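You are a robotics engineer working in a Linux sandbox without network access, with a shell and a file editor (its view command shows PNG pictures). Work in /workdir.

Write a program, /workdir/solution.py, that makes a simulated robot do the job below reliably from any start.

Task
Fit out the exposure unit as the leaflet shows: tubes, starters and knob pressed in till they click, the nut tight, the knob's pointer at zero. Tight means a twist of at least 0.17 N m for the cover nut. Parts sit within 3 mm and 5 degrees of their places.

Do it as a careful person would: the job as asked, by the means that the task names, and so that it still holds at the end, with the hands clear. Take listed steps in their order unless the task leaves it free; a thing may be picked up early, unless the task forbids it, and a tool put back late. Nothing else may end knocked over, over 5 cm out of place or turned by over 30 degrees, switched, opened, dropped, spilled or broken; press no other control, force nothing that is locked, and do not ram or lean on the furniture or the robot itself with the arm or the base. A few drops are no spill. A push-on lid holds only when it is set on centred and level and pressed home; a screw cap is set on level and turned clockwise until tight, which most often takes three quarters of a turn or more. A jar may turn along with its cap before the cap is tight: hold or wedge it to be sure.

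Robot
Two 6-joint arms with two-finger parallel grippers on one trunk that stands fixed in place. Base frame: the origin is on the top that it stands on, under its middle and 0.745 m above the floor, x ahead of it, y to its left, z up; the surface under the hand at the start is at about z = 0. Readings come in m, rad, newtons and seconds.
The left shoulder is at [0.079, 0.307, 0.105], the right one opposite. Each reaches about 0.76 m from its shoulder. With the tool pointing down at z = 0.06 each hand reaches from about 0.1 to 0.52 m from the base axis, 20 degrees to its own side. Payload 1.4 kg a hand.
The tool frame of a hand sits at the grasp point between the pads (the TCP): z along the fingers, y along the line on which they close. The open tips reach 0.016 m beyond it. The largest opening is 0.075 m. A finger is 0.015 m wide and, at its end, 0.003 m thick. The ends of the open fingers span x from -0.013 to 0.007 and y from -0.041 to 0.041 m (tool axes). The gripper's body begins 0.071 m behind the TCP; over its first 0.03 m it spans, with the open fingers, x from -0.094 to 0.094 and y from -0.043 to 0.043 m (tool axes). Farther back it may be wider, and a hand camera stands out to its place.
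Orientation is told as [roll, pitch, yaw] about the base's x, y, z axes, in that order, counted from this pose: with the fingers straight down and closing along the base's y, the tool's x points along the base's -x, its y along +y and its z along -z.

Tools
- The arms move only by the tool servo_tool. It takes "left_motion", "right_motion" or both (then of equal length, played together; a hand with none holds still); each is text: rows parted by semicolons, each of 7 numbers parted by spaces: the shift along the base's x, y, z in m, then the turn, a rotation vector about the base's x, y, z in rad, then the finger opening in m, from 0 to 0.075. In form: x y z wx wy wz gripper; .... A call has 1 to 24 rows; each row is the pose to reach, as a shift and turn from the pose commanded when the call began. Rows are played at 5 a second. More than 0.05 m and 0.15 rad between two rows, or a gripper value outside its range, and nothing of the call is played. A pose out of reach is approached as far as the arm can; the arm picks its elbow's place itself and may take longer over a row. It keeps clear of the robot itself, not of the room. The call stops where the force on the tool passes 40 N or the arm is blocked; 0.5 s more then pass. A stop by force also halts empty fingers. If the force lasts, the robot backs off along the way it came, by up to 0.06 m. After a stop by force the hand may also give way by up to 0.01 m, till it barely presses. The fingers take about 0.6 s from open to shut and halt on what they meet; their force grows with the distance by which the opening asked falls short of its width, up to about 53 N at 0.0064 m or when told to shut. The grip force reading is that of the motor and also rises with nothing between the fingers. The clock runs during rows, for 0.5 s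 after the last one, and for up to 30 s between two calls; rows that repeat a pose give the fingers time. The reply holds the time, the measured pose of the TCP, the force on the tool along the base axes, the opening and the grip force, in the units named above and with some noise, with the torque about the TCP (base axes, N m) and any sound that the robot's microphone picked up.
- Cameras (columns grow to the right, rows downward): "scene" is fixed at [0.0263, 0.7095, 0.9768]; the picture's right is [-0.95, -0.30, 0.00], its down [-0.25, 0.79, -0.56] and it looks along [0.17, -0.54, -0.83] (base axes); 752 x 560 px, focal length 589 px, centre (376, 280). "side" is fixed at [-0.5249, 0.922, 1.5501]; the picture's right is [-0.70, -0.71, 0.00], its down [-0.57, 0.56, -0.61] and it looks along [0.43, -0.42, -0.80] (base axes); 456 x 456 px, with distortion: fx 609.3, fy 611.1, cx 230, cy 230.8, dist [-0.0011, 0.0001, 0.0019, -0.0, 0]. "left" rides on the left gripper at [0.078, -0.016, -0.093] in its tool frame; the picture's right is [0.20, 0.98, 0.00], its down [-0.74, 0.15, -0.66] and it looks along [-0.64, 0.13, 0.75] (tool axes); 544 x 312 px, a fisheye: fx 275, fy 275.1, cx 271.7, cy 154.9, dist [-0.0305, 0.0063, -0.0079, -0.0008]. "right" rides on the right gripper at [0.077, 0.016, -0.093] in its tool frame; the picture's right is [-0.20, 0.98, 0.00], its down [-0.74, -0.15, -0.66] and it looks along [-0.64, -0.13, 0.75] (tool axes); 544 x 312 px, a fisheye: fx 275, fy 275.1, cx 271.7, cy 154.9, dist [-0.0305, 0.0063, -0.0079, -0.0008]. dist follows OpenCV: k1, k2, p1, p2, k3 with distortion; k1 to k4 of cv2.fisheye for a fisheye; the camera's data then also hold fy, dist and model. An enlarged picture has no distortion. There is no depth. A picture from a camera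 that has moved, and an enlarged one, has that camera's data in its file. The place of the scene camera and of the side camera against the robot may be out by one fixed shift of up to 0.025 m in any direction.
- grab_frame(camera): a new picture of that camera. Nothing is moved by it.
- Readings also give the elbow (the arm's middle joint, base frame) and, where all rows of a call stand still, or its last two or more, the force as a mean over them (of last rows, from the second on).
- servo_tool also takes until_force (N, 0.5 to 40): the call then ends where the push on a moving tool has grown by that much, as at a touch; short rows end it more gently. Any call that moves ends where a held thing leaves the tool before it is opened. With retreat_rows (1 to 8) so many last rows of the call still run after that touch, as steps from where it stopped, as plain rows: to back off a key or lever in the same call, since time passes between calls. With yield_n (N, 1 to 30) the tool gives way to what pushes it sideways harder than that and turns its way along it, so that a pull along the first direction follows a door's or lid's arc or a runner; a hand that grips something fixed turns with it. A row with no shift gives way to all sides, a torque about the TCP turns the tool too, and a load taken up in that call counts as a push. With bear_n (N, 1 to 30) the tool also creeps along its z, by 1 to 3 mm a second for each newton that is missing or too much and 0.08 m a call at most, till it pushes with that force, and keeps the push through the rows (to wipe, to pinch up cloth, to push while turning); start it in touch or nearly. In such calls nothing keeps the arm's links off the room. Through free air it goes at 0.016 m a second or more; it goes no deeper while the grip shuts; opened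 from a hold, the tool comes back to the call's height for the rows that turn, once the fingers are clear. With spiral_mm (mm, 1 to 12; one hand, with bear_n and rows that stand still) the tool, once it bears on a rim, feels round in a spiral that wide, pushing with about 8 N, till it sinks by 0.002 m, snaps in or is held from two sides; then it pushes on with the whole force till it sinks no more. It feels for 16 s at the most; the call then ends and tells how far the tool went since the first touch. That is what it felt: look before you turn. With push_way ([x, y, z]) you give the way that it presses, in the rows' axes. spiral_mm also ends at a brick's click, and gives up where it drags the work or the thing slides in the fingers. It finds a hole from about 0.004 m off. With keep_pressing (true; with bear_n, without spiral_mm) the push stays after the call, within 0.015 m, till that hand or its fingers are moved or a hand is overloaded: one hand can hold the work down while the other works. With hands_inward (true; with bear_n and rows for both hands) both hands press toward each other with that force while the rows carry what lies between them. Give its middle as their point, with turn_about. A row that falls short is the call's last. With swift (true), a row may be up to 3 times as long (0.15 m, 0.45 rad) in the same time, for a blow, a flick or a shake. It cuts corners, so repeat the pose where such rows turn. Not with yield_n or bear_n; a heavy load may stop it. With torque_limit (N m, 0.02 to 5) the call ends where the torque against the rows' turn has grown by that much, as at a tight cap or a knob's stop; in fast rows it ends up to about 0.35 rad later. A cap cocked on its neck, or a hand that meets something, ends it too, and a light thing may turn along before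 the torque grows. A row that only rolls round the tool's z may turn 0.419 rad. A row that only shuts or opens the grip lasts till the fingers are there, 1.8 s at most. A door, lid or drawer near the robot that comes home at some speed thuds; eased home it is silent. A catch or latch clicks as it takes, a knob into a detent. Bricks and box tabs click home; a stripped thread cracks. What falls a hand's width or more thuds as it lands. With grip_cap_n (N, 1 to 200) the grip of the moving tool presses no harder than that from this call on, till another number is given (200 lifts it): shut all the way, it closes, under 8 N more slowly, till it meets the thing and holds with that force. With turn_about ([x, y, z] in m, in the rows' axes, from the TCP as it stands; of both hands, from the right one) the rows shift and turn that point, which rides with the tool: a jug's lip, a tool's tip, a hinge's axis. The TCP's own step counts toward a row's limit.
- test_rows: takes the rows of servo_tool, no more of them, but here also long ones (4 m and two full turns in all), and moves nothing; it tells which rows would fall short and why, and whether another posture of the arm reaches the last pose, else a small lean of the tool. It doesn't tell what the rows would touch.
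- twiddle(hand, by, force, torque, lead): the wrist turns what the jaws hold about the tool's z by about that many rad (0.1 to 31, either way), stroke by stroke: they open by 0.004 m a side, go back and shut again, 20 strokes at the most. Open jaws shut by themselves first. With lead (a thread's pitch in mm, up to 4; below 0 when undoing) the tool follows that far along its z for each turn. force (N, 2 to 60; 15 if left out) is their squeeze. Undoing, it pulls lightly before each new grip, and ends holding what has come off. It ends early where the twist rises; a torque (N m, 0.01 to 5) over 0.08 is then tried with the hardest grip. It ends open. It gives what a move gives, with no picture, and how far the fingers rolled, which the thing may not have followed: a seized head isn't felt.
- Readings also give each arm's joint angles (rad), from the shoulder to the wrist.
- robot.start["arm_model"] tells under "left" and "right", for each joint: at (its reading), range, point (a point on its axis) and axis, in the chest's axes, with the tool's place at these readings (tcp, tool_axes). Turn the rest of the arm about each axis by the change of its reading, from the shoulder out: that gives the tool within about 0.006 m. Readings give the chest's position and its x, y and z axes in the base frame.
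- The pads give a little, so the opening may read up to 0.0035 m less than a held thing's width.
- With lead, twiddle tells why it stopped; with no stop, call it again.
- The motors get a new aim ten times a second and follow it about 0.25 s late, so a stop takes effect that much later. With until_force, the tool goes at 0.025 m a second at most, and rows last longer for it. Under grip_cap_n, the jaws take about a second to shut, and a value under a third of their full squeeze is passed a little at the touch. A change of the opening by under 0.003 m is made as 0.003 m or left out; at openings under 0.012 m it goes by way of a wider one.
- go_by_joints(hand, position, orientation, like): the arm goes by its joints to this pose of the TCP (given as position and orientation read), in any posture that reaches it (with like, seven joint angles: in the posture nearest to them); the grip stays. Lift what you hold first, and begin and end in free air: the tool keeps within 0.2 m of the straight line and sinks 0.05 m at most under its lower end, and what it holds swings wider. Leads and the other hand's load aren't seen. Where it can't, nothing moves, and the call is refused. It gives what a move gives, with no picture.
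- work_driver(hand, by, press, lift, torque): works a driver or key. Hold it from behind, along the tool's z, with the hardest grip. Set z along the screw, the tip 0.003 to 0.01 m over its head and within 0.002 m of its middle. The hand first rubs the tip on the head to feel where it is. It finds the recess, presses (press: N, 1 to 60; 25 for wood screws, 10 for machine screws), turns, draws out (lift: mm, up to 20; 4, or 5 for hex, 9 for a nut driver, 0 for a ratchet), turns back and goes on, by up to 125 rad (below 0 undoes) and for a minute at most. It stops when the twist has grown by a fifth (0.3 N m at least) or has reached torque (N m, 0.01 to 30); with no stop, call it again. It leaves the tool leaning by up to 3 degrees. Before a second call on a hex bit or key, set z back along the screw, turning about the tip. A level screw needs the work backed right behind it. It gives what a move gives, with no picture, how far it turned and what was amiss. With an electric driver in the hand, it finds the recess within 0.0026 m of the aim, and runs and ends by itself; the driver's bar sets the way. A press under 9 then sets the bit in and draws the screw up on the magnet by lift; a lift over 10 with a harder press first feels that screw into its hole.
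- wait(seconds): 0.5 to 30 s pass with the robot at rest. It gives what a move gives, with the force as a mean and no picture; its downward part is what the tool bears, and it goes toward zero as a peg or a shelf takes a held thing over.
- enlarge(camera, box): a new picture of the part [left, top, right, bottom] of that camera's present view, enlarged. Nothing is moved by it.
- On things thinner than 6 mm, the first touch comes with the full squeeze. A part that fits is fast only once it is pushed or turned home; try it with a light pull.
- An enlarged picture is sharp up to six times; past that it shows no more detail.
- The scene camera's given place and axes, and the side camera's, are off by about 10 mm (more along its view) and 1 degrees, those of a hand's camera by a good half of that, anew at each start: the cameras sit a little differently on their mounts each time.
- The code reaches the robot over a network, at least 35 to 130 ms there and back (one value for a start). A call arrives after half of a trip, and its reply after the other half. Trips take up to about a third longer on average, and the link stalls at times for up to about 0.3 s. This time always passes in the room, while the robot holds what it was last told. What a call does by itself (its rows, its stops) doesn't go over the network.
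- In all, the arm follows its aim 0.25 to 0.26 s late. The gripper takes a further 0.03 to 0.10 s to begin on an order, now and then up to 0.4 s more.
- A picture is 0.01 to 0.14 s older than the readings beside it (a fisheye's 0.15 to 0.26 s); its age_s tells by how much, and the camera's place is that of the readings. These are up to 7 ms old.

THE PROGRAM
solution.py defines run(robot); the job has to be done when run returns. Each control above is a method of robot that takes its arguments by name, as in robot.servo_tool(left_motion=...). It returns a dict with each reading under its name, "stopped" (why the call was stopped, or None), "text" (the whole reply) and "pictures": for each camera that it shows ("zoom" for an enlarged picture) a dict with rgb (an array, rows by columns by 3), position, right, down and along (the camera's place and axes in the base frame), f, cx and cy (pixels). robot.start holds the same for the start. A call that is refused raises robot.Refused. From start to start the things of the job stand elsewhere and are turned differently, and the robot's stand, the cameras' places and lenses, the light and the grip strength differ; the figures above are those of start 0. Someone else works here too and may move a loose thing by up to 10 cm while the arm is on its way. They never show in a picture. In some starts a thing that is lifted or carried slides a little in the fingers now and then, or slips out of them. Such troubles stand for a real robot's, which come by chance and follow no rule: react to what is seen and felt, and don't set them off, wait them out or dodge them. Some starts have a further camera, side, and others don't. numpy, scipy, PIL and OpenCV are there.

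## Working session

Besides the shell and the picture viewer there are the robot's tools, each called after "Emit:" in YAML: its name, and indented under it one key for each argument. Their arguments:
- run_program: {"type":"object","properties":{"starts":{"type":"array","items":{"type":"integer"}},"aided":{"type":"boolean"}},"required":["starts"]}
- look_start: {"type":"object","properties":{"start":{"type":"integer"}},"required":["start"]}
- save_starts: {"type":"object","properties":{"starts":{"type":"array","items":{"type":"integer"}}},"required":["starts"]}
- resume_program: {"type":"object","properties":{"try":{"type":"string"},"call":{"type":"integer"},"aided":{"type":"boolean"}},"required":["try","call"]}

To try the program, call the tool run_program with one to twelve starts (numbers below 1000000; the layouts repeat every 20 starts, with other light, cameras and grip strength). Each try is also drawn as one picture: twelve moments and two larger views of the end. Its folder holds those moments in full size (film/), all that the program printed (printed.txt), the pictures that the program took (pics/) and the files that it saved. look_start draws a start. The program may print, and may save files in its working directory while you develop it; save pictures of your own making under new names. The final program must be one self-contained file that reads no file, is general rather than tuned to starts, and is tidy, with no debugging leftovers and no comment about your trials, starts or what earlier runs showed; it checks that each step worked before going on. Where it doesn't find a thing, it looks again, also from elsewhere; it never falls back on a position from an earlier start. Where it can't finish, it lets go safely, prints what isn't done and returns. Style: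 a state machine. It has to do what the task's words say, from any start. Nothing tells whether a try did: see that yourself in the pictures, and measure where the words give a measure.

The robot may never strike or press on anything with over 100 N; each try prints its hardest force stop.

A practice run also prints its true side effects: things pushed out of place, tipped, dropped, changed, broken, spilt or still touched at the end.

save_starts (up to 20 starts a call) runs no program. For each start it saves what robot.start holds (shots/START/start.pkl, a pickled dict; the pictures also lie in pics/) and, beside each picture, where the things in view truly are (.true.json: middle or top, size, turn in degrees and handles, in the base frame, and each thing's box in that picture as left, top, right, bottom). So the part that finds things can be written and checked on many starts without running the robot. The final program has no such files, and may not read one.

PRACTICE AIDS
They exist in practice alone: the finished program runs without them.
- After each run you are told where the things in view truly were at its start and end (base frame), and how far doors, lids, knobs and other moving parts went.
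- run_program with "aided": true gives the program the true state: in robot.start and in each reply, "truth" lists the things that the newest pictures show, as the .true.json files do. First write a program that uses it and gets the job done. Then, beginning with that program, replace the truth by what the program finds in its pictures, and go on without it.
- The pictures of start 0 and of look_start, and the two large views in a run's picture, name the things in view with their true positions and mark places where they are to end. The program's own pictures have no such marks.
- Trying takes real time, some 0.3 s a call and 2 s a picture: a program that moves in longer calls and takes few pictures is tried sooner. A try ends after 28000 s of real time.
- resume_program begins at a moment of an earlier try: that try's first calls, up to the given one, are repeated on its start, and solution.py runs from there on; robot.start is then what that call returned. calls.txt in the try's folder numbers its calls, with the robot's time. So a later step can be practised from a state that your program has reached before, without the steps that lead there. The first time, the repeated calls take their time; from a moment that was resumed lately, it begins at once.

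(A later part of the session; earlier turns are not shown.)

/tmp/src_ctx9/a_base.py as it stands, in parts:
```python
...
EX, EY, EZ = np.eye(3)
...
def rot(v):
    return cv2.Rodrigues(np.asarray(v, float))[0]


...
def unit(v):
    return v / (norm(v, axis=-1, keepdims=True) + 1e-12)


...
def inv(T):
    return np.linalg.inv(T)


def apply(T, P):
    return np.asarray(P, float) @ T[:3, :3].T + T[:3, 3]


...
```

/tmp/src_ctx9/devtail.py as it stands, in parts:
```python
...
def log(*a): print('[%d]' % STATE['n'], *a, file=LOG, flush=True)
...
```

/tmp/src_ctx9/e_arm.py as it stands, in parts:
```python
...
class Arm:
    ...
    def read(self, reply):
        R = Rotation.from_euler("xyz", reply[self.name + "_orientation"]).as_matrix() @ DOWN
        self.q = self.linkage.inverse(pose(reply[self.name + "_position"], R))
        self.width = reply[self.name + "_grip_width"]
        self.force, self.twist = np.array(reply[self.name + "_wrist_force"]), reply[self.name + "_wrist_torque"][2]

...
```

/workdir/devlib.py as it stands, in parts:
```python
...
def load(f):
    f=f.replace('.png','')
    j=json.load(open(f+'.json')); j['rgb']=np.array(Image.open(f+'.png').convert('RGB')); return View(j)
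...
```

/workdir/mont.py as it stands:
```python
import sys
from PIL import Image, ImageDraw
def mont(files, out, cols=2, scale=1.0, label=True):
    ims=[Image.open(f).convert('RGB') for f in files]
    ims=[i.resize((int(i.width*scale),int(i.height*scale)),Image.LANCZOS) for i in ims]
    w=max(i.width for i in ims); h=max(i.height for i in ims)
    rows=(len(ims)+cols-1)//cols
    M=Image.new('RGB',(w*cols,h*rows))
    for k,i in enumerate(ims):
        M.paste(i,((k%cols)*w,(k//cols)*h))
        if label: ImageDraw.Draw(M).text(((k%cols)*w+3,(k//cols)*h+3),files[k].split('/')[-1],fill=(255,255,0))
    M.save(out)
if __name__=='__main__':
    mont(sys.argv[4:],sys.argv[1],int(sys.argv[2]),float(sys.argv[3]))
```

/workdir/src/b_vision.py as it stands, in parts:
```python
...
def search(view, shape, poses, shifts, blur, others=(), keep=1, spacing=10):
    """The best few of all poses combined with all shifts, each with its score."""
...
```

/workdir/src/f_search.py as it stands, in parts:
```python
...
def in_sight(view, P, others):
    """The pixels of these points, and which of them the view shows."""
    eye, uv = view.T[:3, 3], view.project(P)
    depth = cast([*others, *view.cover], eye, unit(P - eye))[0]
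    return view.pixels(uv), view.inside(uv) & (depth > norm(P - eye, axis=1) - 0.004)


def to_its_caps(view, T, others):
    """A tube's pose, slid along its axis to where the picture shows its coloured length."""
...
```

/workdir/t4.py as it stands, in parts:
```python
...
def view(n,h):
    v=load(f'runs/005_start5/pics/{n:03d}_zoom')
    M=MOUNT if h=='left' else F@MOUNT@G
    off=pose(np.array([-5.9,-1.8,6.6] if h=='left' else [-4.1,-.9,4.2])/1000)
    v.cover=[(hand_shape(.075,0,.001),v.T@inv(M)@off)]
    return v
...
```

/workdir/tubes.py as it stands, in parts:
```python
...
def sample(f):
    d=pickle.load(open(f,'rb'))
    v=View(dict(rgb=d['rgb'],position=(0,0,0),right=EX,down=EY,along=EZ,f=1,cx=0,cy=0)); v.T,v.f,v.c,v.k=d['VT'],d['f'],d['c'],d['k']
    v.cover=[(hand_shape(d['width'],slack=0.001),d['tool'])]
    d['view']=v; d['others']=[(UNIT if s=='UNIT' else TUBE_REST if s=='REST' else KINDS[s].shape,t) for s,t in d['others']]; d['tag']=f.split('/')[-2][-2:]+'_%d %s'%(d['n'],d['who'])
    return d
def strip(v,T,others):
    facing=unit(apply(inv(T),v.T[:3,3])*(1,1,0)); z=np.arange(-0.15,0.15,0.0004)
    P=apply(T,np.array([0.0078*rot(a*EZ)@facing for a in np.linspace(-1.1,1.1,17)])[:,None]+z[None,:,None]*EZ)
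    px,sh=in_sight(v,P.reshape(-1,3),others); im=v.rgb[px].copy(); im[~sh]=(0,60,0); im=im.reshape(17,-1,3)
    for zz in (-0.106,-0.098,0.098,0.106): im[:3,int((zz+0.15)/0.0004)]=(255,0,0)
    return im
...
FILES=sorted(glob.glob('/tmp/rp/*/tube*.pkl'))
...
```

View /tmp/a.png

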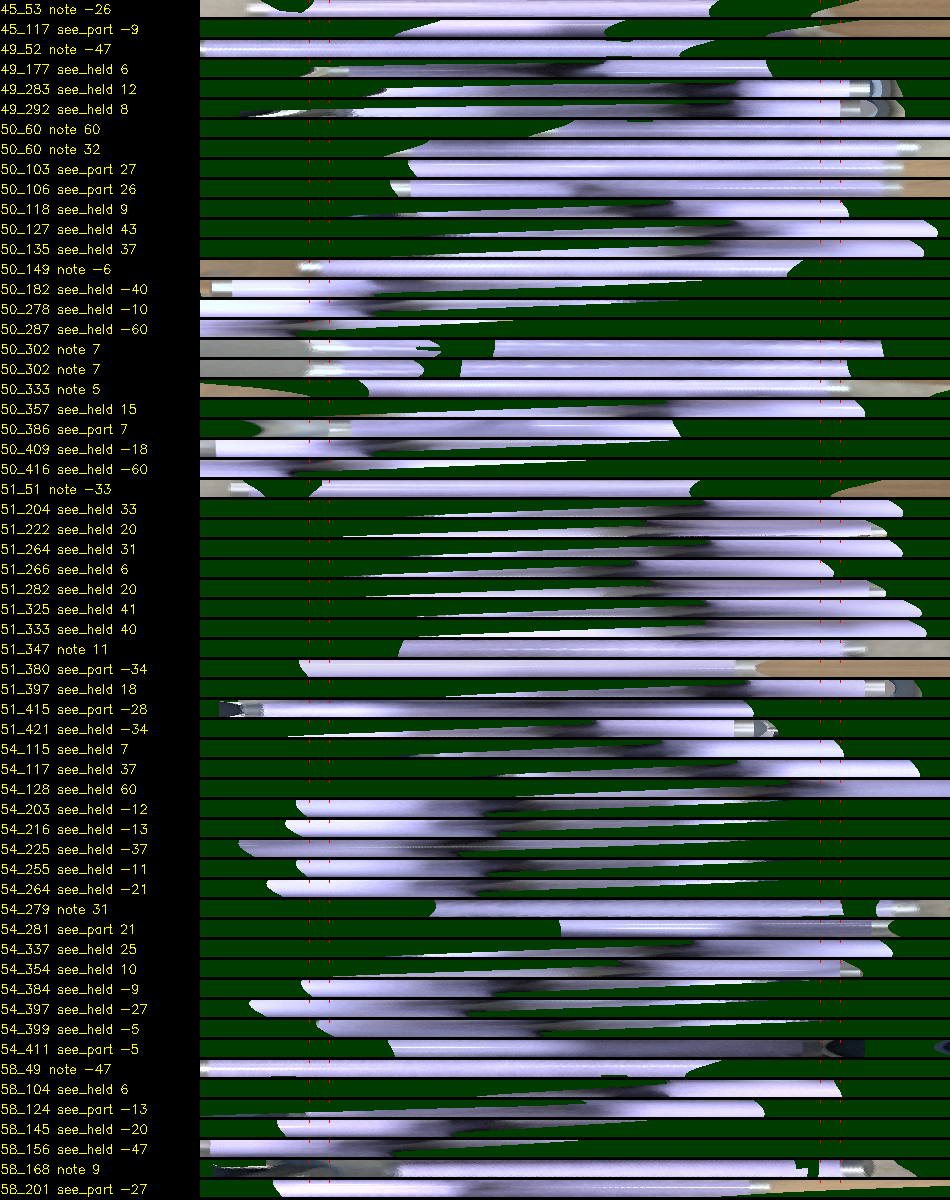

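View /tmp/b.png

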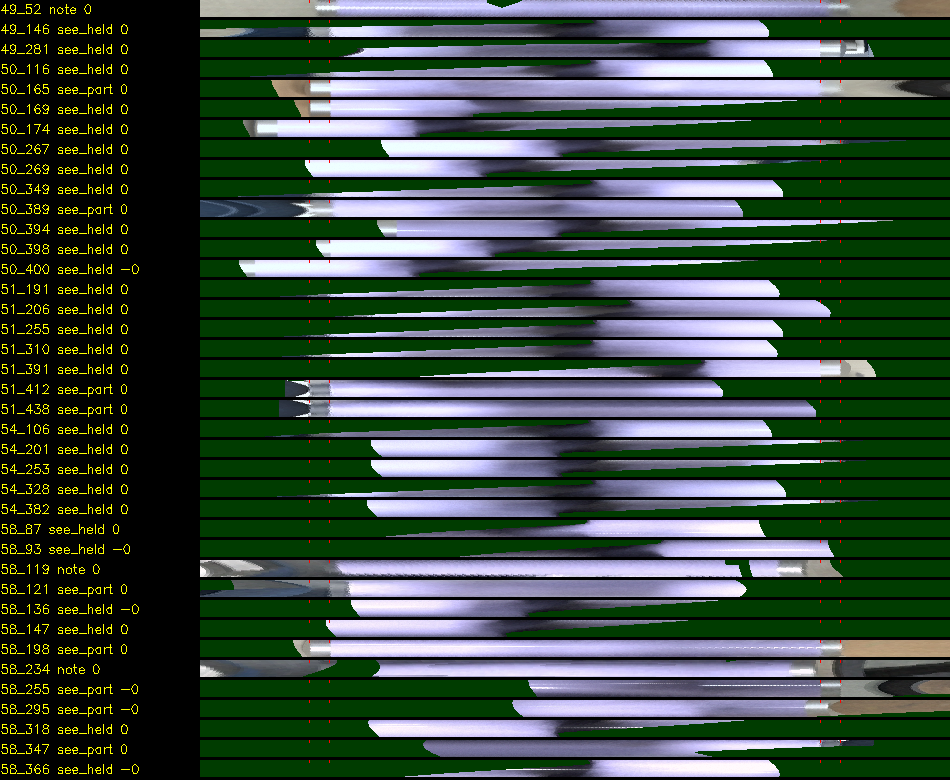

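```bash
cd /workdir; cat > /tmp/tp3.py <<'EOF'
__name__='x'
exec(open('/workdir/tubes.py').read())
def profile(view,T,others):
    z=np.arange(-230,231)*0.001
    facing = unit(apply(inv(T), view.T[:3, 3]) * (1, 1, 0))
    A=np.linspace(-1.05,1.05,7)
    pixels, shown = in_sight(view, apply(T, np.vstack([z[:, None] * EZ + 0.0075 * rot(a * EZ) @ facing for a in A])), others)
    soft=cv2.GaussianBlur(view.rgb,(0,0),0.7)
    return z,shown.reshape(7,-1),view.blown[pixels].reshape(7,-1),soft[pixels].reshape(7,-1,3).astype(float)
P=[]
for f in FILES:
    d=sample(f); v=d['view']; v.blown=np.maximum(v.rgb[...,2],v.rgb[...,2]/d['gains'][2])>250
    new=(inv(d['T'])@to_its_caps(v,d['T'],d['others']))[2,3]; old=(inv(d['T'])@d['T2'])[2,3]
    if abs(new)<1e-4 and (abs(old)<1e-4 or abs(old)>0.025) and d['who']!='see_held': P.append((d['tag'],*profile(v,d['T'],d['others'])))
pickle.dump(P,open('/tmp/prof.pkl','wb'))
EOF
python3 /tmp/tp3.py; cat > /tmp/tp4.py <<'EOF'
import pickle,numpy as np
P=pickle.load(open('/tmp/prof.pkl','rb')); print(len(P))
def est(p,off,lines,minl,thr,pen,dark,mode):
    tag,z,shown,blown,rgb=p; z=z-off; shown,blown,rgb=shown[lines],blown[lines],rgb[lines]
    r,g,b=np.moveaxis(np.log(rgb+8),-1,0); red,blue=r-g,b-g
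    V=(blue>0.1)&(red>0.14-blue)&(red>-0.08)
    ok=shown&~blown&(rgb[...,1]>dark)
    shifts=np.arange(-60,61)*0.001; inside=np.abs(z-shifts[:,None])<0.098
    if mode==0:
        violet=(ok&V).any(0); plain=(ok.sum(0)>=minl)&~violet
    else:
        violet=(ok&V).sum(0)>(ok&~V).sum(0); plain=(ok.sum(0)>=minl)&~(ok&V).any(0)
    m=np.abs(z)<0.17
    wrong=(np.where(inside,plain,violet)*m).sum(1)+pen*np.abs(shifts)
    return (shifts[wrong.argmin()] if wrong.min()<wrong[60]-thr else 0)+off
for args in [(slice(0,7),2,4,100,0,0),(slice(0,7),1,3,100,45,0),(slice(0,7),1,2.5,50,45,0),(slice(1,6),1,2.5,50,45,0),(slice(0,7),1,2.5,50,45,1),(slice(0,7),2,2.5,50,45,1),(slice(0,7),1,1.5,30,45,1)]:
    s=str(args[1:])+' '
    for who in ('note','see_part'):
        Q=[p for p in P if who in p[0]]; s+=' | '+who
        for off in (0,0.006,0.008,0.015,0.03):
            e=np.array([est(p,sg*off,*args) for p in Q for sg in (1,-1)]); s+=' %d/%d'%((np.abs(e)>0.0045).sum(),len(e))
    print(s,[(p[0],round(est(p,0,*args)*1000)) for p in P if abs(est(p,0,*args))>0.0035])
EOF
python3 /tmp/tp4.py
```

```text
145
(2, 4, 100, 0, 0)  | note 0/94 27/94 20/94 16/94 16/94 | see_part 0/196 65/196 9/196 7/196 7/196 []
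(1, 3, 100, 45, 0)  | note 0/94 19/94 16/94 16/94 16/94 | see_part 0/196 17/196 7/196 7/196 7/196 [('50_339 see_part', 4), ('58_170 see_part', -4)]
(1, 2.5, 50, 45, 0)  | note 0/94 17/94 16/94 16/94 16/94 | see_part 0/196 9/196 7/196 7/196 7/196 [('50_339 see_part', 4), ('58_170 see_part', -4)]
(1, 2.5, 50, 45, 0)  | note 0/94 13/94 13/94 12/94 12/94 | see_part 0/196 7/196 7/196 7/196 8/196 []
(1, 2.5, 50, 45, 1)  | note 0/94 12/94 12/94 11/94 11/94 | see_part 0/196 9/196 6/196 6/196 6/196 [('51_383 see_part', -4)]
(2, 2.5, 50, 45, 1)  | note 0/94 12/94 12/94 11/94 11/94 | see_part 0/196 9/196 6/196 6/196 6/196 [('51_383 see_part', -4)]
(1, 1.5, 30, 45, 1)  | note 0/94 9/94 12/94 11/94 11/94 | see_part 0/196 6/196 6/196 6/196 6/196 [('51_383 see_part', -4)]
```

```bash
cd /workdir; awk -F'[][]' '($2>=86 && $2<=120) || ($2>=208 && $2<=222)' runs/015_start58/log.txt | cut -c1-200; echo; awk -F'[][]' '($2>=56 && $2<=76) || ($2>=690 && $2<=712)' runs/015_start49/log.txt | cut -c1-200
```

```text
[86]   slide left (0.0 0.0 40.0)(0.0 0.0 0.0) left (0.3 1.4 0.7)(0.2 -0.0 -0.1) F [-0.4 -0.9 -2.5]
[87]   fit f0087_027_tube sup 0.85 n 68 moved (0.0 0.0 0.1)(-0.3 0.0 0.1) pri (0.3 1.0 1.0) post (0.2 1.0 0.7)
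[87]   MARKS tube (0.1 30.0 -0.2)(0.0 0.0 0.0)
[87]   HOLD (-138.6 315.2 30.9)(-0.4 0.0 -0.1) grip (-0.9 0.0 29.9)(-0.1 -0.1 0.0) truth-est (2.6 -33.2 -0.6) yaw -90.0 tilt 1
[87] STATE seat t 261 cpu 90
[92]   fit f0092_028_unit sup 0.80 n 292 moved (-0.7 0.2 -0.4)(0.0 0.1 -0.0) pri (1.4 1.6 0.8) post (0.2 0.3 0.4)
[93]   fit f0093_029_unit sup 0.71 n 358 moved (0.1 -0.1 0.1)(0.0 0.0 0.0) pri (0.2 0.3 0.4) post (0.1 0.1 0.3)
[93]   fit f0093_030_tube sup 0.85 n 68 moved (0.1 0.0 0.6)(-0.6 0.0 -0.0) pri (0.6 1.0 1.3) post (0.4 0.2 1.0)
[93]   MARKS tube (0.0 5.0 -0.1)(0.0 0.0 0.0)
[93]   HOLD (0.6 4.5 40.9)(-0.8 -0.0 -0.2) grip (-1.1 -0.1 24.9)(-0.1 0.7 -0.0) truth-est (0.4 25.5 -0.6) yaw 90.0 tilt 9
[94]   slide left (-0.7 0.1 -20.0)(3.3 -0.0 0.2) left (-1.9 -7.1 -7.2)(-2.4 1.3 0.2) F [ 0.6 -0.5  4.4]
[95]   fit f0095_031_unit sup 0.71 n 417 moved (0.3 0.3 0.1)(0.0 -0.1 0.0) pri (0.8 0.8 0.5) post (0.2 0.1 0.3)
[95]   fit f0095_032_tube sup 0.92 n 63 moved (0.0 0.1 0.5)(-0.5 0.0 -0.1) pri (0.6 1.0 1.2) post (0.4 0.4 0.9)
[95]   HOLD (1.8 12.3 25.6)(4.9 0.0 -0.2) grip (-1.0 -0.1 24.8)(-0.0 0.6 -0.0) truth-est (0.2 25.7 1.7) yaw 90.0 tilt 12
[97]   GROPE (0.6 1.5 10.8)(1.2 0.0 -0.5) F [ 0.5 -4.5  7.9]
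[99]   slide left (0.0 0.0 29.2)(0.0 0.0 0.0) left (2.3 -2.7 1.6)(-0.3 -0.2 -0.1) F [-0.2  0.9 -2. ]
[103]   fit f0103_033_unit sup 0.79 n 293 moved (-0.2 0.4 -0.4)(0.0 0.1 -0.0) pri (1.4 1.4 0.6) post (0.2 0.3 0.3)
[104]   fit f0104_034_unit sup 0.75 n 322 moved (0.1 -0.1 0.0)(0.0 0.0 0.0) pri (0.2 0.3 0.3) post (0.1 0.1 0.2)
[104]   fit f0104_035_tube sup 0.71 n 62 moved (-1.0 -0.1 -0.2)(2.0 0.2 -2.8) pri (0.6 1.0 1.2) post (0.4 0.4 0.9)
[104]   MARKS tube (0.8 -29.3 -6.2)(0.0 0.0 0.0)
[104]   HOLD (2.7 -36.1 27.7)(12.0 0.0 1.5) grip (-2.4 -0.0 61.0)(0.3 -11.2 -0.0) truth-est (-1.7 61.1 12.6) yaw 92.0 tilt 15
[105]   slide left (-1.1 43.5 -18.2)(-9.6 0.0 -1.5) left (-3.5 -1.1 -9.4)(-1.2 2.0 0.2) F [ 0.4 -2.8  5.9]
[105] TROUBLE Trouble('something holds the left hand back')
[105] STATE recover t 300 cpu 93
[110]   fingers left (0.0264,) width 0.0265 0.0 moved (0.0 0.0 0.0)(0.0 0.0 0.0)
[111] STATE take_bearings t 311 cpu 93
[113]   fingers left (0.075,) width 0.0749 0.1 moved (0.1 -0.4 0.4)(-0.1 0.1 0.4)
[113]  LOOK (0.0 0.0 30.0) left
[114]   fit f0114_036_unit sup 0.74 n 776 moved (0.4 -0.3 0.0)(-0.1 -0.1 0.0) pri (1.3 1.1 0.6) post (0.3 0.2 0.3)
[114] STATE survey t 318 cpu 94
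[115]  LOOK (-23.0 49.1 10.0) left
[118]  LOOK (-40.0 110.0 10.0) left
[119]   MARKS tube (-2.0 -15.9 0.0)(0.0 0.0 0.0)
[119]  NOTE tube (-16.8 79.6 39.2) up -0.00 sup 0.62 shown 0.95 truth-est (-3.2 1.4 2.8) yaw 92.0 tilt 15
[119] STATE choose t 335 cpu 101
[119] STATE fetch t 335 cpu 101 tube left cost 0.3 (-16.8 79.6 39.2) -> (-29.0 41.0 27.7) grip (8.7 0.0 -2.5) z [ 0.1436 -0.2756 -0.9505]
[210]   fit f0210_065_unit sup 0.78 n 397 moved (0.0 1.0 -0.7)(0.1 0.0 -0.1) pri (1.1 1.0 0.6) post (0.2 0.3 0.3)
[211]   fit f0211_066_unit sup 0.74 n 436 moved (0.1 0.0 0.1)(-0.0 -0.0 0.0) pri (0.2 0.3 0.3) post (0.1 0.1 0.2)
[211]   fit f0211_067_tube sup 0.71 n 81 moved (0.3 -0.7 0.5)(-0.1 0.0 0.2) pri (1.1 1.0 1.8) post (0.6 0.4 1.2)
[211]   HOLD (-0.4 -1.4 39.7)(-0.2 -0.0 -0.1) grip (-0.2 -0.3 9.4)(-0.2 -0.1 -0.0) truth-est (0.4 68.4 -0.4) yaw 90.0 tilt 19
[212]   slide left (0.3 6.0 -17.5)(2.6 -0.0 0.1) left (-6.6 -1.3 -10.1)(-1.0 2.4 0.0) F [-0.1 -0.9  5.5]
[212] TROUBLE Trouble('something holds the left hand back')
[212] STATE recover t 528 cpu 123
[217]   fingers left (0.0264,) width 0.0265 0.0 moved (-1.0 0.1 -0.3)(-0.1 0.2 0.0)
[218] STATE take_bearings t 540 cpu 123
[222]   fingers right (0.075,) width 0.0749 0.0 moved (-0.6 0.7 0.5)(0.2 0.2 -0.1)
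[222]  LOOK (0.0 0.0 30.0) right

[56]  LOOK (-180.0 0.0 10.0) right
[59]  LOOK (-57.5 329.0 10.0) left
[60]  NOTE tube (-58.2 326.1 19.2) up 0.00 sup 0.88 shown 1.00 truth-est (2.2 -1.1 -0.2) yaw -90.0 tilt 0
[60] STATE choose t 187 cpu 72
[60] STATE fetch t 187 cpu 72 reflector right cost 1.8 (121.7 -386.7 12.0) -> (0.0 41.0 18.0) grip (0.0 -36.3 8.9) z [ 0.      0.5299 -0.848 ]
[63]   fit f0063_015_reflector sup 0.67 n 294 moved (1.3 -0.5 1.3)(-1.0 -0.1 0.1) pri (4.9 5.1 3.3) post (0.2 0.9 0.5)
[64]   fingers right (np.float64(0.018000000000000002),) width 0.0178 0.1 moved (-1.2 0.4 -0.1)(0.2 0.2 0.1)
[65]   slide right (1.6 -0.8 -30.0)(-0.9 -0.2 0.1) left (0.9 -0.1 0.2)(0.2 0.1 0.0) F [ 1.5 -0.1  1.3]
[66]   fit f0066_016_reflector sup 0.73 n 374 moved (-0.4 2.3 -0.5)(0.0 -0.1 -0.1) pri (2.6 3.0 1.4) post (0.2 0.9 0.4)
[66] TROUBLE Trouble('the reflector is not where it was')
[66] STATE recover t 203 cpu 74
[68]   fingers right (np.float64(0.018000000000000002),) width 0.0178 0.1 moved (0.1 0.0 -0.0)(-0.0 0.0 0.0)
[69] STATE take_bearings t 209 cpu 74
[71]   fingers right (0.075,) width 0.0750 0.1 moved (0.0 -0.1 -0.0)(-0.0 -0.0 -0.1)
[71]  LOOK (0.0 0.0 30.0) right
[72]   fit f0072_017_unit sup 0.72 n 705 moved (-0.5 1.3 0.4)(0.1 -0.0 0.1) pri (1.5 1.4 1.3) post (0.3 0.3 0.4)
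[72] STATE survey t 215 cpu 75
[73]  LOOK (122.3 -386.8 10.0) right
[74]  NOTE reflector (120.4 -388.1 12.0) up 1.00 sup 0.79 shown 0.96 truth-est (2.6 4.1 -0.0) yaw -97.0 tilt 0
[74] STATE choose t 220 cpu 78
[74] STATE fetch t 220 cpu 78 reflector right cost 1.9 (120.4 -388.1 12.0) -> (0.0 41.0 18.0) grip (0.0 41.9 9.7) z [ 0.      0.2756 -0.9613]
[692]   PULL True [-0.05, 0.06, -0.08, 0.15, -0.03, -0.03, 0.14, 0.17, 0.26, 0.29, 0.4, 0.48]
[694]   fingers right (0.0332,) width 0.0332 0.0 moved (0.3 -0.1 -0.0)(0.1 -0.0 -0.0)
[695] STATE check t 1629 cpu 205
[696]   fit f0696_171_unit sup 0.78 n 408 moved (0.6 -0.8 -0.4)(-0.1 0.0 -0.2) pri (1.2 1.0 0.7) post (0.3 0.3 0.3)
[697]   fit f0697_172_nut sup 0.69 n 105 moved (0.1 0.1 -0.3)(0.1 0.1 0.0) pri (3.0 3.0 3.0) post (0.1 0.3 0.3)
[697]  RESULT nut truth-est (0.0 0.0 0.0) yaw 56.0 tilt 0
[697] STATE choose t 1629 cpu 206
[697] TROUBLE Trouble('no way was found to grip the knob')
[697] STATE recover t 1629 cpu 210
[699]   fingers left (0.0264,) width 0.0264 0.0 moved (0.1 0.1 0.1)(-0.0 0.0 -0.0)
[700] STATE take_bearings t 1639 cpu 210
[703]   fingers right (0.075,) width 0.0746 0.0 moved (0.6 0.7 0.4)(0.5 -0.3 -0.0)
[703]  LOOK (0.0 0.0 30.0) right
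[704]   fit f0704_173_unit sup 0.69 n 461 moved (0.4 -0.2 0.1)(-0.0 -0.1 0.0) pri (1.0 1.1 0.7) post (0.3 0.3 0.3)
[704] STATE survey t 1645 cpu 210
[705]  LOOK (-136.3 -351.1 10.0) right
[707]  NOTE knob (-141.4 -347.0 9.0) up 1.00 sup 0.78 shown 1.00 truth-est (2.4 2.0 -0.0) yaw -145.0 tilt 0
[707] STATE choose t 1650 cpu 212
[707] STATE fetch t 1650 cpu 212 knob right cost 0.3 (-141.4 -347.0 9.0) -> (-56.0 -122.0 64.0) grip (0.7 -2.7 11.6) z [-0.0713  0.2662 -0.9613]
[709]   fit f0709_174_knob sup 0.61 n 134 moved (1.8 1.2 -0.7)(-2.1 1.4 2.6) pri (4.2 4.1 1.1) post (0.2 0.2 0.3)
[710]   fingers right (np.float64(0.041999999999999996),) width 0.0416 0.1 moved (-0.1 -0.7 -0.3)(0.0 0.0 -0.3)
[711]   slide right (1.5 1.6 -30.3)(-2.0 1.5 2.7) left (0.3 0.2 0.1)(-0.1 0.2 0.1) F [ 0.5 -0.6  1. ]
[712]   fit f0712_175_knob sup 0.52 n 146 moved (-0.7 -0.0 0.6)(-0.5 0.6 -0.6) pri (2.0 1.7 0.8) post (0.1 0.1 0.2)
```

```bash
cd /workdir; grep "NOTE knob" runs/015_start49/log.txt; grep -h "NOTE" runs/015_*/log.txt | grep -v tube | awk '{ $1=""; print }' | python3 -c "
import sys,re
for l in sys.stdin:
    m=re.search(r'truth-est \((\S+) (\S+) (\S+)\)',l); e=[float(x) for x in m.groups()]
    up=float(re.search(r'up (\S+)',l).group(1))
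    if max(abs(e[0]),abs(e[1]))>6 or abs(e[2])>2.5 or 0.1<abs(up)<0.985: print(l.strip())
"; awk -F'[][]' '($2>=58 && $2<=64)' runs/015_start50/log.txt | cut -c1-200; python3 mont.py /tmp/a.png 3 0.7 runs/015_start49/f006[36]* runs/015_start50/f006[0-6]*refl*
```

```text
[35]  NOTE knob (-136.3 -351.1 0.0) up 1.00 sup 0.85 shown 1.00 truth-est (-2.7 6.1 9.0) yaw -145.0 tilt 0
[707]  NOTE knob (-141.4 -347.0 9.0) up 1.00 sup 0.78 shown 1.00 truth-est (2.4 2.0 -0.0) yaw -145.0 tilt 0
NOTE knob (-136.3 -351.1 0.0) up 1.00 sup 0.85 shown 1.00 truth-est (-2.7 6.1 9.0) yaw -145.0 tilt 0
NOTE starter (-83.1 -384.1 14.9) up 1.00 sup 0.81 shown 1.00 truth-est (-1.9 1.1 3.1) yaw -90.0 tilt 0
NOTE knob (-154.7 -368.6 0.0) up 1.00 sup 0.82 shown 1.00 truth-est (-2.3 8.6 9.0) yaw 108.0 tilt 0
NOTE starter (-124.5 -287.3 1.6) up 0.00 sup 0.72 shown 1.00 truth-est (-3.5 4.3 9.4) yaw -23.0 tilt 90
NOTE starter (-74.9 -421.1 17.0) up 1.00 sup 0.81 shown 1.00 truth-est (26.9 11.1 1.0) yaw -79.0 tilt 0
NOTE starter (-76.0 -420.3 17.0) up 1.00 sup 0.78 shown 1.00 truth-est (28.0 10.3 1.0) yaw -79.0 tilt 0
NOTE starter (-75.9 -421.6 17.0) up 1.00 sup 0.82 shown 1.00 truth-est (27.9 11.6 1.0) yaw -79.0 tilt 0
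NOTE starter (-77.1 -422.9 17.0) up 1.00 sup 0.82 shown 1.00 truth-est (29.1 12.9 1.0) yaw -79.0 tilt 0
NOTE starter (-66.6 -352.6 11.4) up 0.02 sup 0.81 shown 1.00 truth-est (25.6 16.6 -0.4) yaw 89.0 tilt 90
NOTE starter (-133.0 -211.8 10.6) up -0.00 sup 0.74 shown 1.00 truth-est (19.0 6.8 0.4) yaw -105.0 tilt 90
NOTE starter (-131.0 -211.8 10.6) up 0.00 sup 0.88 shown 1.00 truth-est (17.0 6.8 0.4) yaw -105.0 tilt 90
[58]   TEXT servo_tool {} None ['head pan, tilt: [0.075, 0.962]']
[59]   TEXT servo_tool {} None ['head pan, tilt: [0.075, 0.962]']
[59]  LOOK (-137.8 325.9 10.0) left
[60]  NOTE tube (-89.7 331.6 10.3) up 0.00 sup 0.82 shown 0.96 truth-est (-2.3 -6.6 8.7) yaw -90.0 tilt 0
[60]  NOTE tube (-166.9 326.4 19.1) up -0.00 sup 0.86 shown 0.82 truth-est (2.9 -1.4 -0.1) yaw -90.0 tilt 0
[60]  NOTE tube (-127.6 233.6 11.5) up 0.04 sup 0.78 shown 0.63 truth-est (-0.4 91.4 7.5) yaw -90.0 tilt 0
[60]  NOTE tube (-130.8 293.3 18.4) up 0.05 sup 0.87 shown 0.85 truth-est (2.8 31.7 0.6) yaw -90.0 tilt 0
[60] STATE choose t 180 cpu 68
[60] STATE fetch t 180 cpu 68 reflector right cost 3.6 (111.6 -371.2 12.0) -> (0.0 41.0 18.0) grip (0.0 -36.3 8.9) z [ 0.      0.5299 -0.848 ]
[61]   TEXT servo_tool {} None ['head pan, tilt: [0.075, 0.962]']
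[62]   TEXT servo_tool {} None ['head pan, tilt: [0.075, 0.962]']
[63]   fit f0063_015_reflector sup 0.52 n 294 moved (-0.4 2.2 1.3)(-0.1 -0.3 0.3) pri (5.4 4.6 2.8) post (0.2 0.8 0.5)
[63] TROUBLE Trouble('the reflector is not where it was')
[63] STATE recover t 195 cpu 70
[63] STATE take_bearings t 195 cpu 70
[64]   TEXT servo_tool {} None ['head pan, tilt: [0.075, 0.962]']
```

View /tmp/a.png

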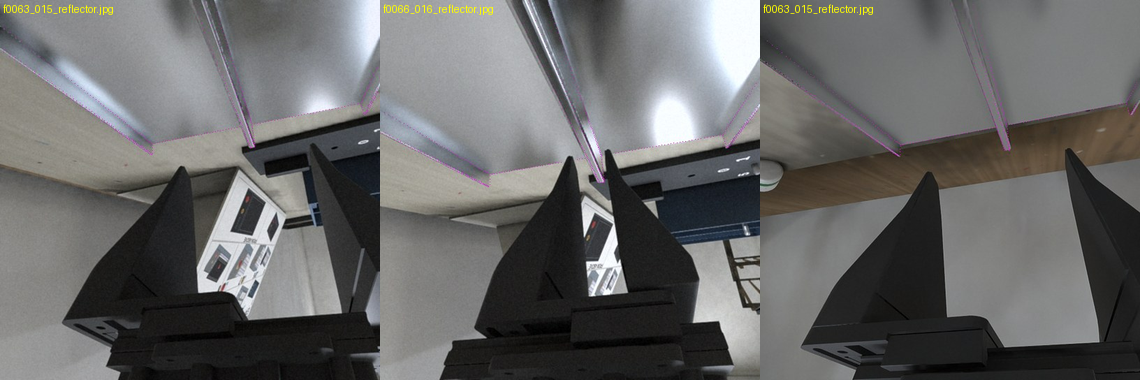

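```bash
cd /workdir; cat > /tmp/inn.py <<'EOF'
import re,glob,numpy as np
from collections import defaultdict
D=defaultdict(list)
for f in sorted(glob.glob('runs/01[345]*/log.txt')):
    st=''
    for l in open(f):
        m=re.search(r'STATE (\w+)',l)
        if m: st=m.group(1); first=True
        m=re.search(r'fit f(\d+)_\d+_(\w+) sup (\S+) n (\d+) moved \((.*?)\)\((.*?)\) pri \((.*?)\) post \((.*?)\)',l)
        if m and float(m.group(3))>0.33:
            mv,pr,po=(np.array(m.group(k).split(),float) for k in (5,7,8))
            D[m.group(2),st].append((np.sqrt((mv**2/(pr**2+po**2+.01)).sum()),f.split('/')[1]+'_'+m.group(1),mv,pr))
for k,v in sorted(D.items()):
    x=np.array([e[0] for e in v]); print(k,len(v),np.percentile(x,[50,90,99]).round(1),[(e[1][4:],round(e[0],1),e[2].tolist()) for e in sorted(v,key=lambda e:-e[0])[:3] if e[0]>3.3])
EOF
python3 /tmp/inn.py
```

```text
('hand', 'set_up') 210 [0.  1.5 2.9] []
('knob', 'check') 18 [0.3 0.3 0.5] []
('knob', 'dial') 24 [0.3 1.3 1.9] []
('knob', 'fetch') 218 [0.9 1.6 1.9] [('start31_0482', np.float64(3.8), [18.4, -8.1, 0.7])]
('knob', 'recover') 1 [0.9 0.9 0.9] []
('knob', 'seat') 46 [0.8 1.5 2.1] []
('nut', 'check') 8 [0.1 0.2 0.2] []
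('nut', 'fetch') 217 [0.6 2.9 4.3] [('start35_0446', np.float64(4.7), [-3.0, 1.7, -2.1]), ('start35_0458', np.float64(4.6), [-2.9, 1.7, -2.2]), ('start35_0448', np.float64(4.3), [-1.5, 1.5, -3.2])]
('nut', 'recover') 4 [0.6 1.7 2.1] []
('nut', 'seat') 39 [0.7 2.6 4.7] [('start35_0470', np.float64(4.8), [-3.0, 1.8, -2.3]), ('start35_0472', np.float64(4.4), [-1.5, 1.6, -3.3]), ('start36_0439', np.float64(3.5), [1.8, -0.6, -2.9])]
('nut', 'shift') 4 [1.1 1.7 1.8] []
('pane', 'check') 8 [0.5 0.7 0.7] []
('pane', 'fetch') 24 [0.5 0.8 0.9] []
('pane', 'seat') 22 [0.6 2.5 3.4] [('start53_0683', np.float64(3.7), [-0.4, -0.0, -6.8])]
('reflector', 'check') 15 [0.5 0.7 0.8] []
('reflector', 'fetch') 134 [0.5 0.9 1.3] []
('reflector', 'recover') 19 [0.7 1.1 1.9] []
('reflector', 'seat') 30 [0.7 1.2 1.4] []
('reflector', 'shift') 15 [0.6 1.5 1.6] []
('starter', 'check') 37 [0.3 0.4 0.5] []
('starter', 'fetch') 225 [0.6 1.6 2.7] [('start51_0479', np.float64(6.3), [38.3, 30.0, 2.8]), ('start57_0522', np.float64(3.5), [-12.8, 7.4, 0.1])]
('starter', 'seat') 76 [1.  1.5 1.9] []
('starter', 'shift') 38 [0.8 1.5 2.4] []
('timercover', 'check') 17 [1.1 1.4 1.4] []
('timercover', 'fetch') 246 [0.5 1.3 2.2] []
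('timercover', 'recover') 2 [1.1 1.6 1.7] []
('timercover', 'seat') 54 [0.6 1.5 2.3] []
('tube', 'check') 47 [0.3 0.5 0.6] []
('tube', 'fetch') 271 [0.4 1.2 2.9] [('start50_0386', np.float64(5.1), [-5.0, 21.8, 15.7]), ('start49_0224', np.float64(4.0), [-0.9, -14.3, 11.7])]
('tube', 'recover') 25 [0.5 2.  2.4] []
('tube', 'seat') 209 [0.4 1.  1.8] []
('unit', 'check') 150 [0.6 1.1 1.7] []
('unit', 'dial') 33 [0.7 1.2 1.7] []
('unit', 'fetch') 709 [0.5 1.  2.1] [('start31_0329', np.float64(4.1), [4.1, -2.8, 1.5]), ('start37_0299', np.float64(3.7), [4.0, -2.8, 1.1]), ('start29_0409', np.float64(3.3), [0.6, 0.4, 0.8])]
('unit', 'seat') 735 [0.6 1.1 2.1] [('start4_0764', np.float64(3.8), [-0.3, -0.9, -0.2])]
('unit', 'set_up') 144 [0.8 1.5 2. ] []
('unit', 'take_bearings') 63 [0.6 1.1 1.6] []
('unit', 'tighten') 9 [0.6 1.  1.8] []
```

```bash
cd /workdir && cat build.sh && wc -l src/*.py && cat src/a_base.py
```

```text
#!/bin/sh
cd /workdir; : > solution.py
for f in src/[a-z]_*.py; do cat $f >> solution.py; printf '\n\n' >> solution.py; done
[ -n "$1" ] && cat src/devtail.py "$@" >> solution.py
python3 -c "compile(open('/workdir/solution.py').read(),'s','exec')" && wc -l solution.py
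   102 src/a_base.py
   358 src/b_vision.py
   175 src/c_models.py
    77 src/d_linkage.py
    43 src/dev.py
   155 src/devtail.py
   278 src/e_arm.py
   165 src/f_plan.py
   138 src/f_search.py
   416 src/g_skills.py
   217 src/h_job.py
    36 src/kin.py
  2160 total
import itertools
import re

import cv2
import numpy as np
from scipy import ndimage
from scipy.spatial.transform import Rotation

# ---------------------------------------------------------------- rigid motions

DEG = np.pi / 180
EX, EY, EZ = np.eye(3)
DOWN = np.diag([-1.0, 1.0, -1.0])
norm = np.linalg.norm


def rot(v):
    return cv2.Rodrigues(np.asarray(v, float))[0]


def rotvec(R):
    return Rotation.from_matrix(R).as_rotvec()


def unit(v):
    return v / (norm(v, axis=-1, keepdims=True) + 1e-12)


def wrap(angle, period=2 * np.pi):
    return (angle + period / 2) % period - period / 2


def pose(p=(0, 0, 0), R=None, yaw=0.0):
    T = np.eye(4)
    T[:3, :3] = rot(EZ * yaw) if R is None else R
    T[:3, 3] = p
    return T


def inv(T):
    return np.linalg.inv(T)


def apply(T, P):
    return np.asarray(P, float) @ T[:3, :3].T + T[:3, 3]


def apply_all(poses, P):
    return P @ np.swapaxes(poses[:, :3, :3], 1, 2) + poses[:, None, :3, 3]


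def raised(T, height):
    return pose(EZ * height) @ T


def moved(T, shift=(0, 0, 0), turn=(0, 0, 0)):
    """T shifted, and turned about its own origin, along the axes of the outer frame."""
    return pose(T[:3, 3] + shift, rot(turn) @ T[:3, :3])


def spins(count):
    return np.array([pose(yaw=2 * np.pi * k / count) for k in range(count)])


def combine(A, B):
    return (A[:, None] @ B[None]).reshape(-1, 4, 4)


def gap(A, B):
    """The shift and turn that take pose B to pose A."""
    return np.r_[A[:3, 3] - B[:3, 3], rotvec(A[:3, :3] @ B[:3, :3].T)]


def yaw_of(T):
    return np.arctan2(T[1, 0], T[0, 0])


def squared_up(R):
    u, _, v = np.linalg.svd(R)
    return u @ v


def turn_onto(a, b):
    """The shortest rotation that takes direction a to direction b."""
    axis = np.cross(a, b)
    return rot(unit(axis) * np.arctan2(norm(axis), a @ b))


def spread(shift, turn, R=np.eye(3)):
    """Covariance of a pose from its deviations (m, degrees) along the axes R."""
    S = np.r_[np.broadcast_to(shift, 3), np.broadcast_to(turn, 3) * DEG]
    B = np.kron(np.eye(2), R)
    return B @ np.diag(S ** 2) @ B.T


def lever(arm):
    """Maps a shift and turn at one point to those of a point that lies `arm` from it."""
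    B = np.eye(6)
    B[:3, 3:] = np.cross(np.eye(3), arm).T
    return B
```

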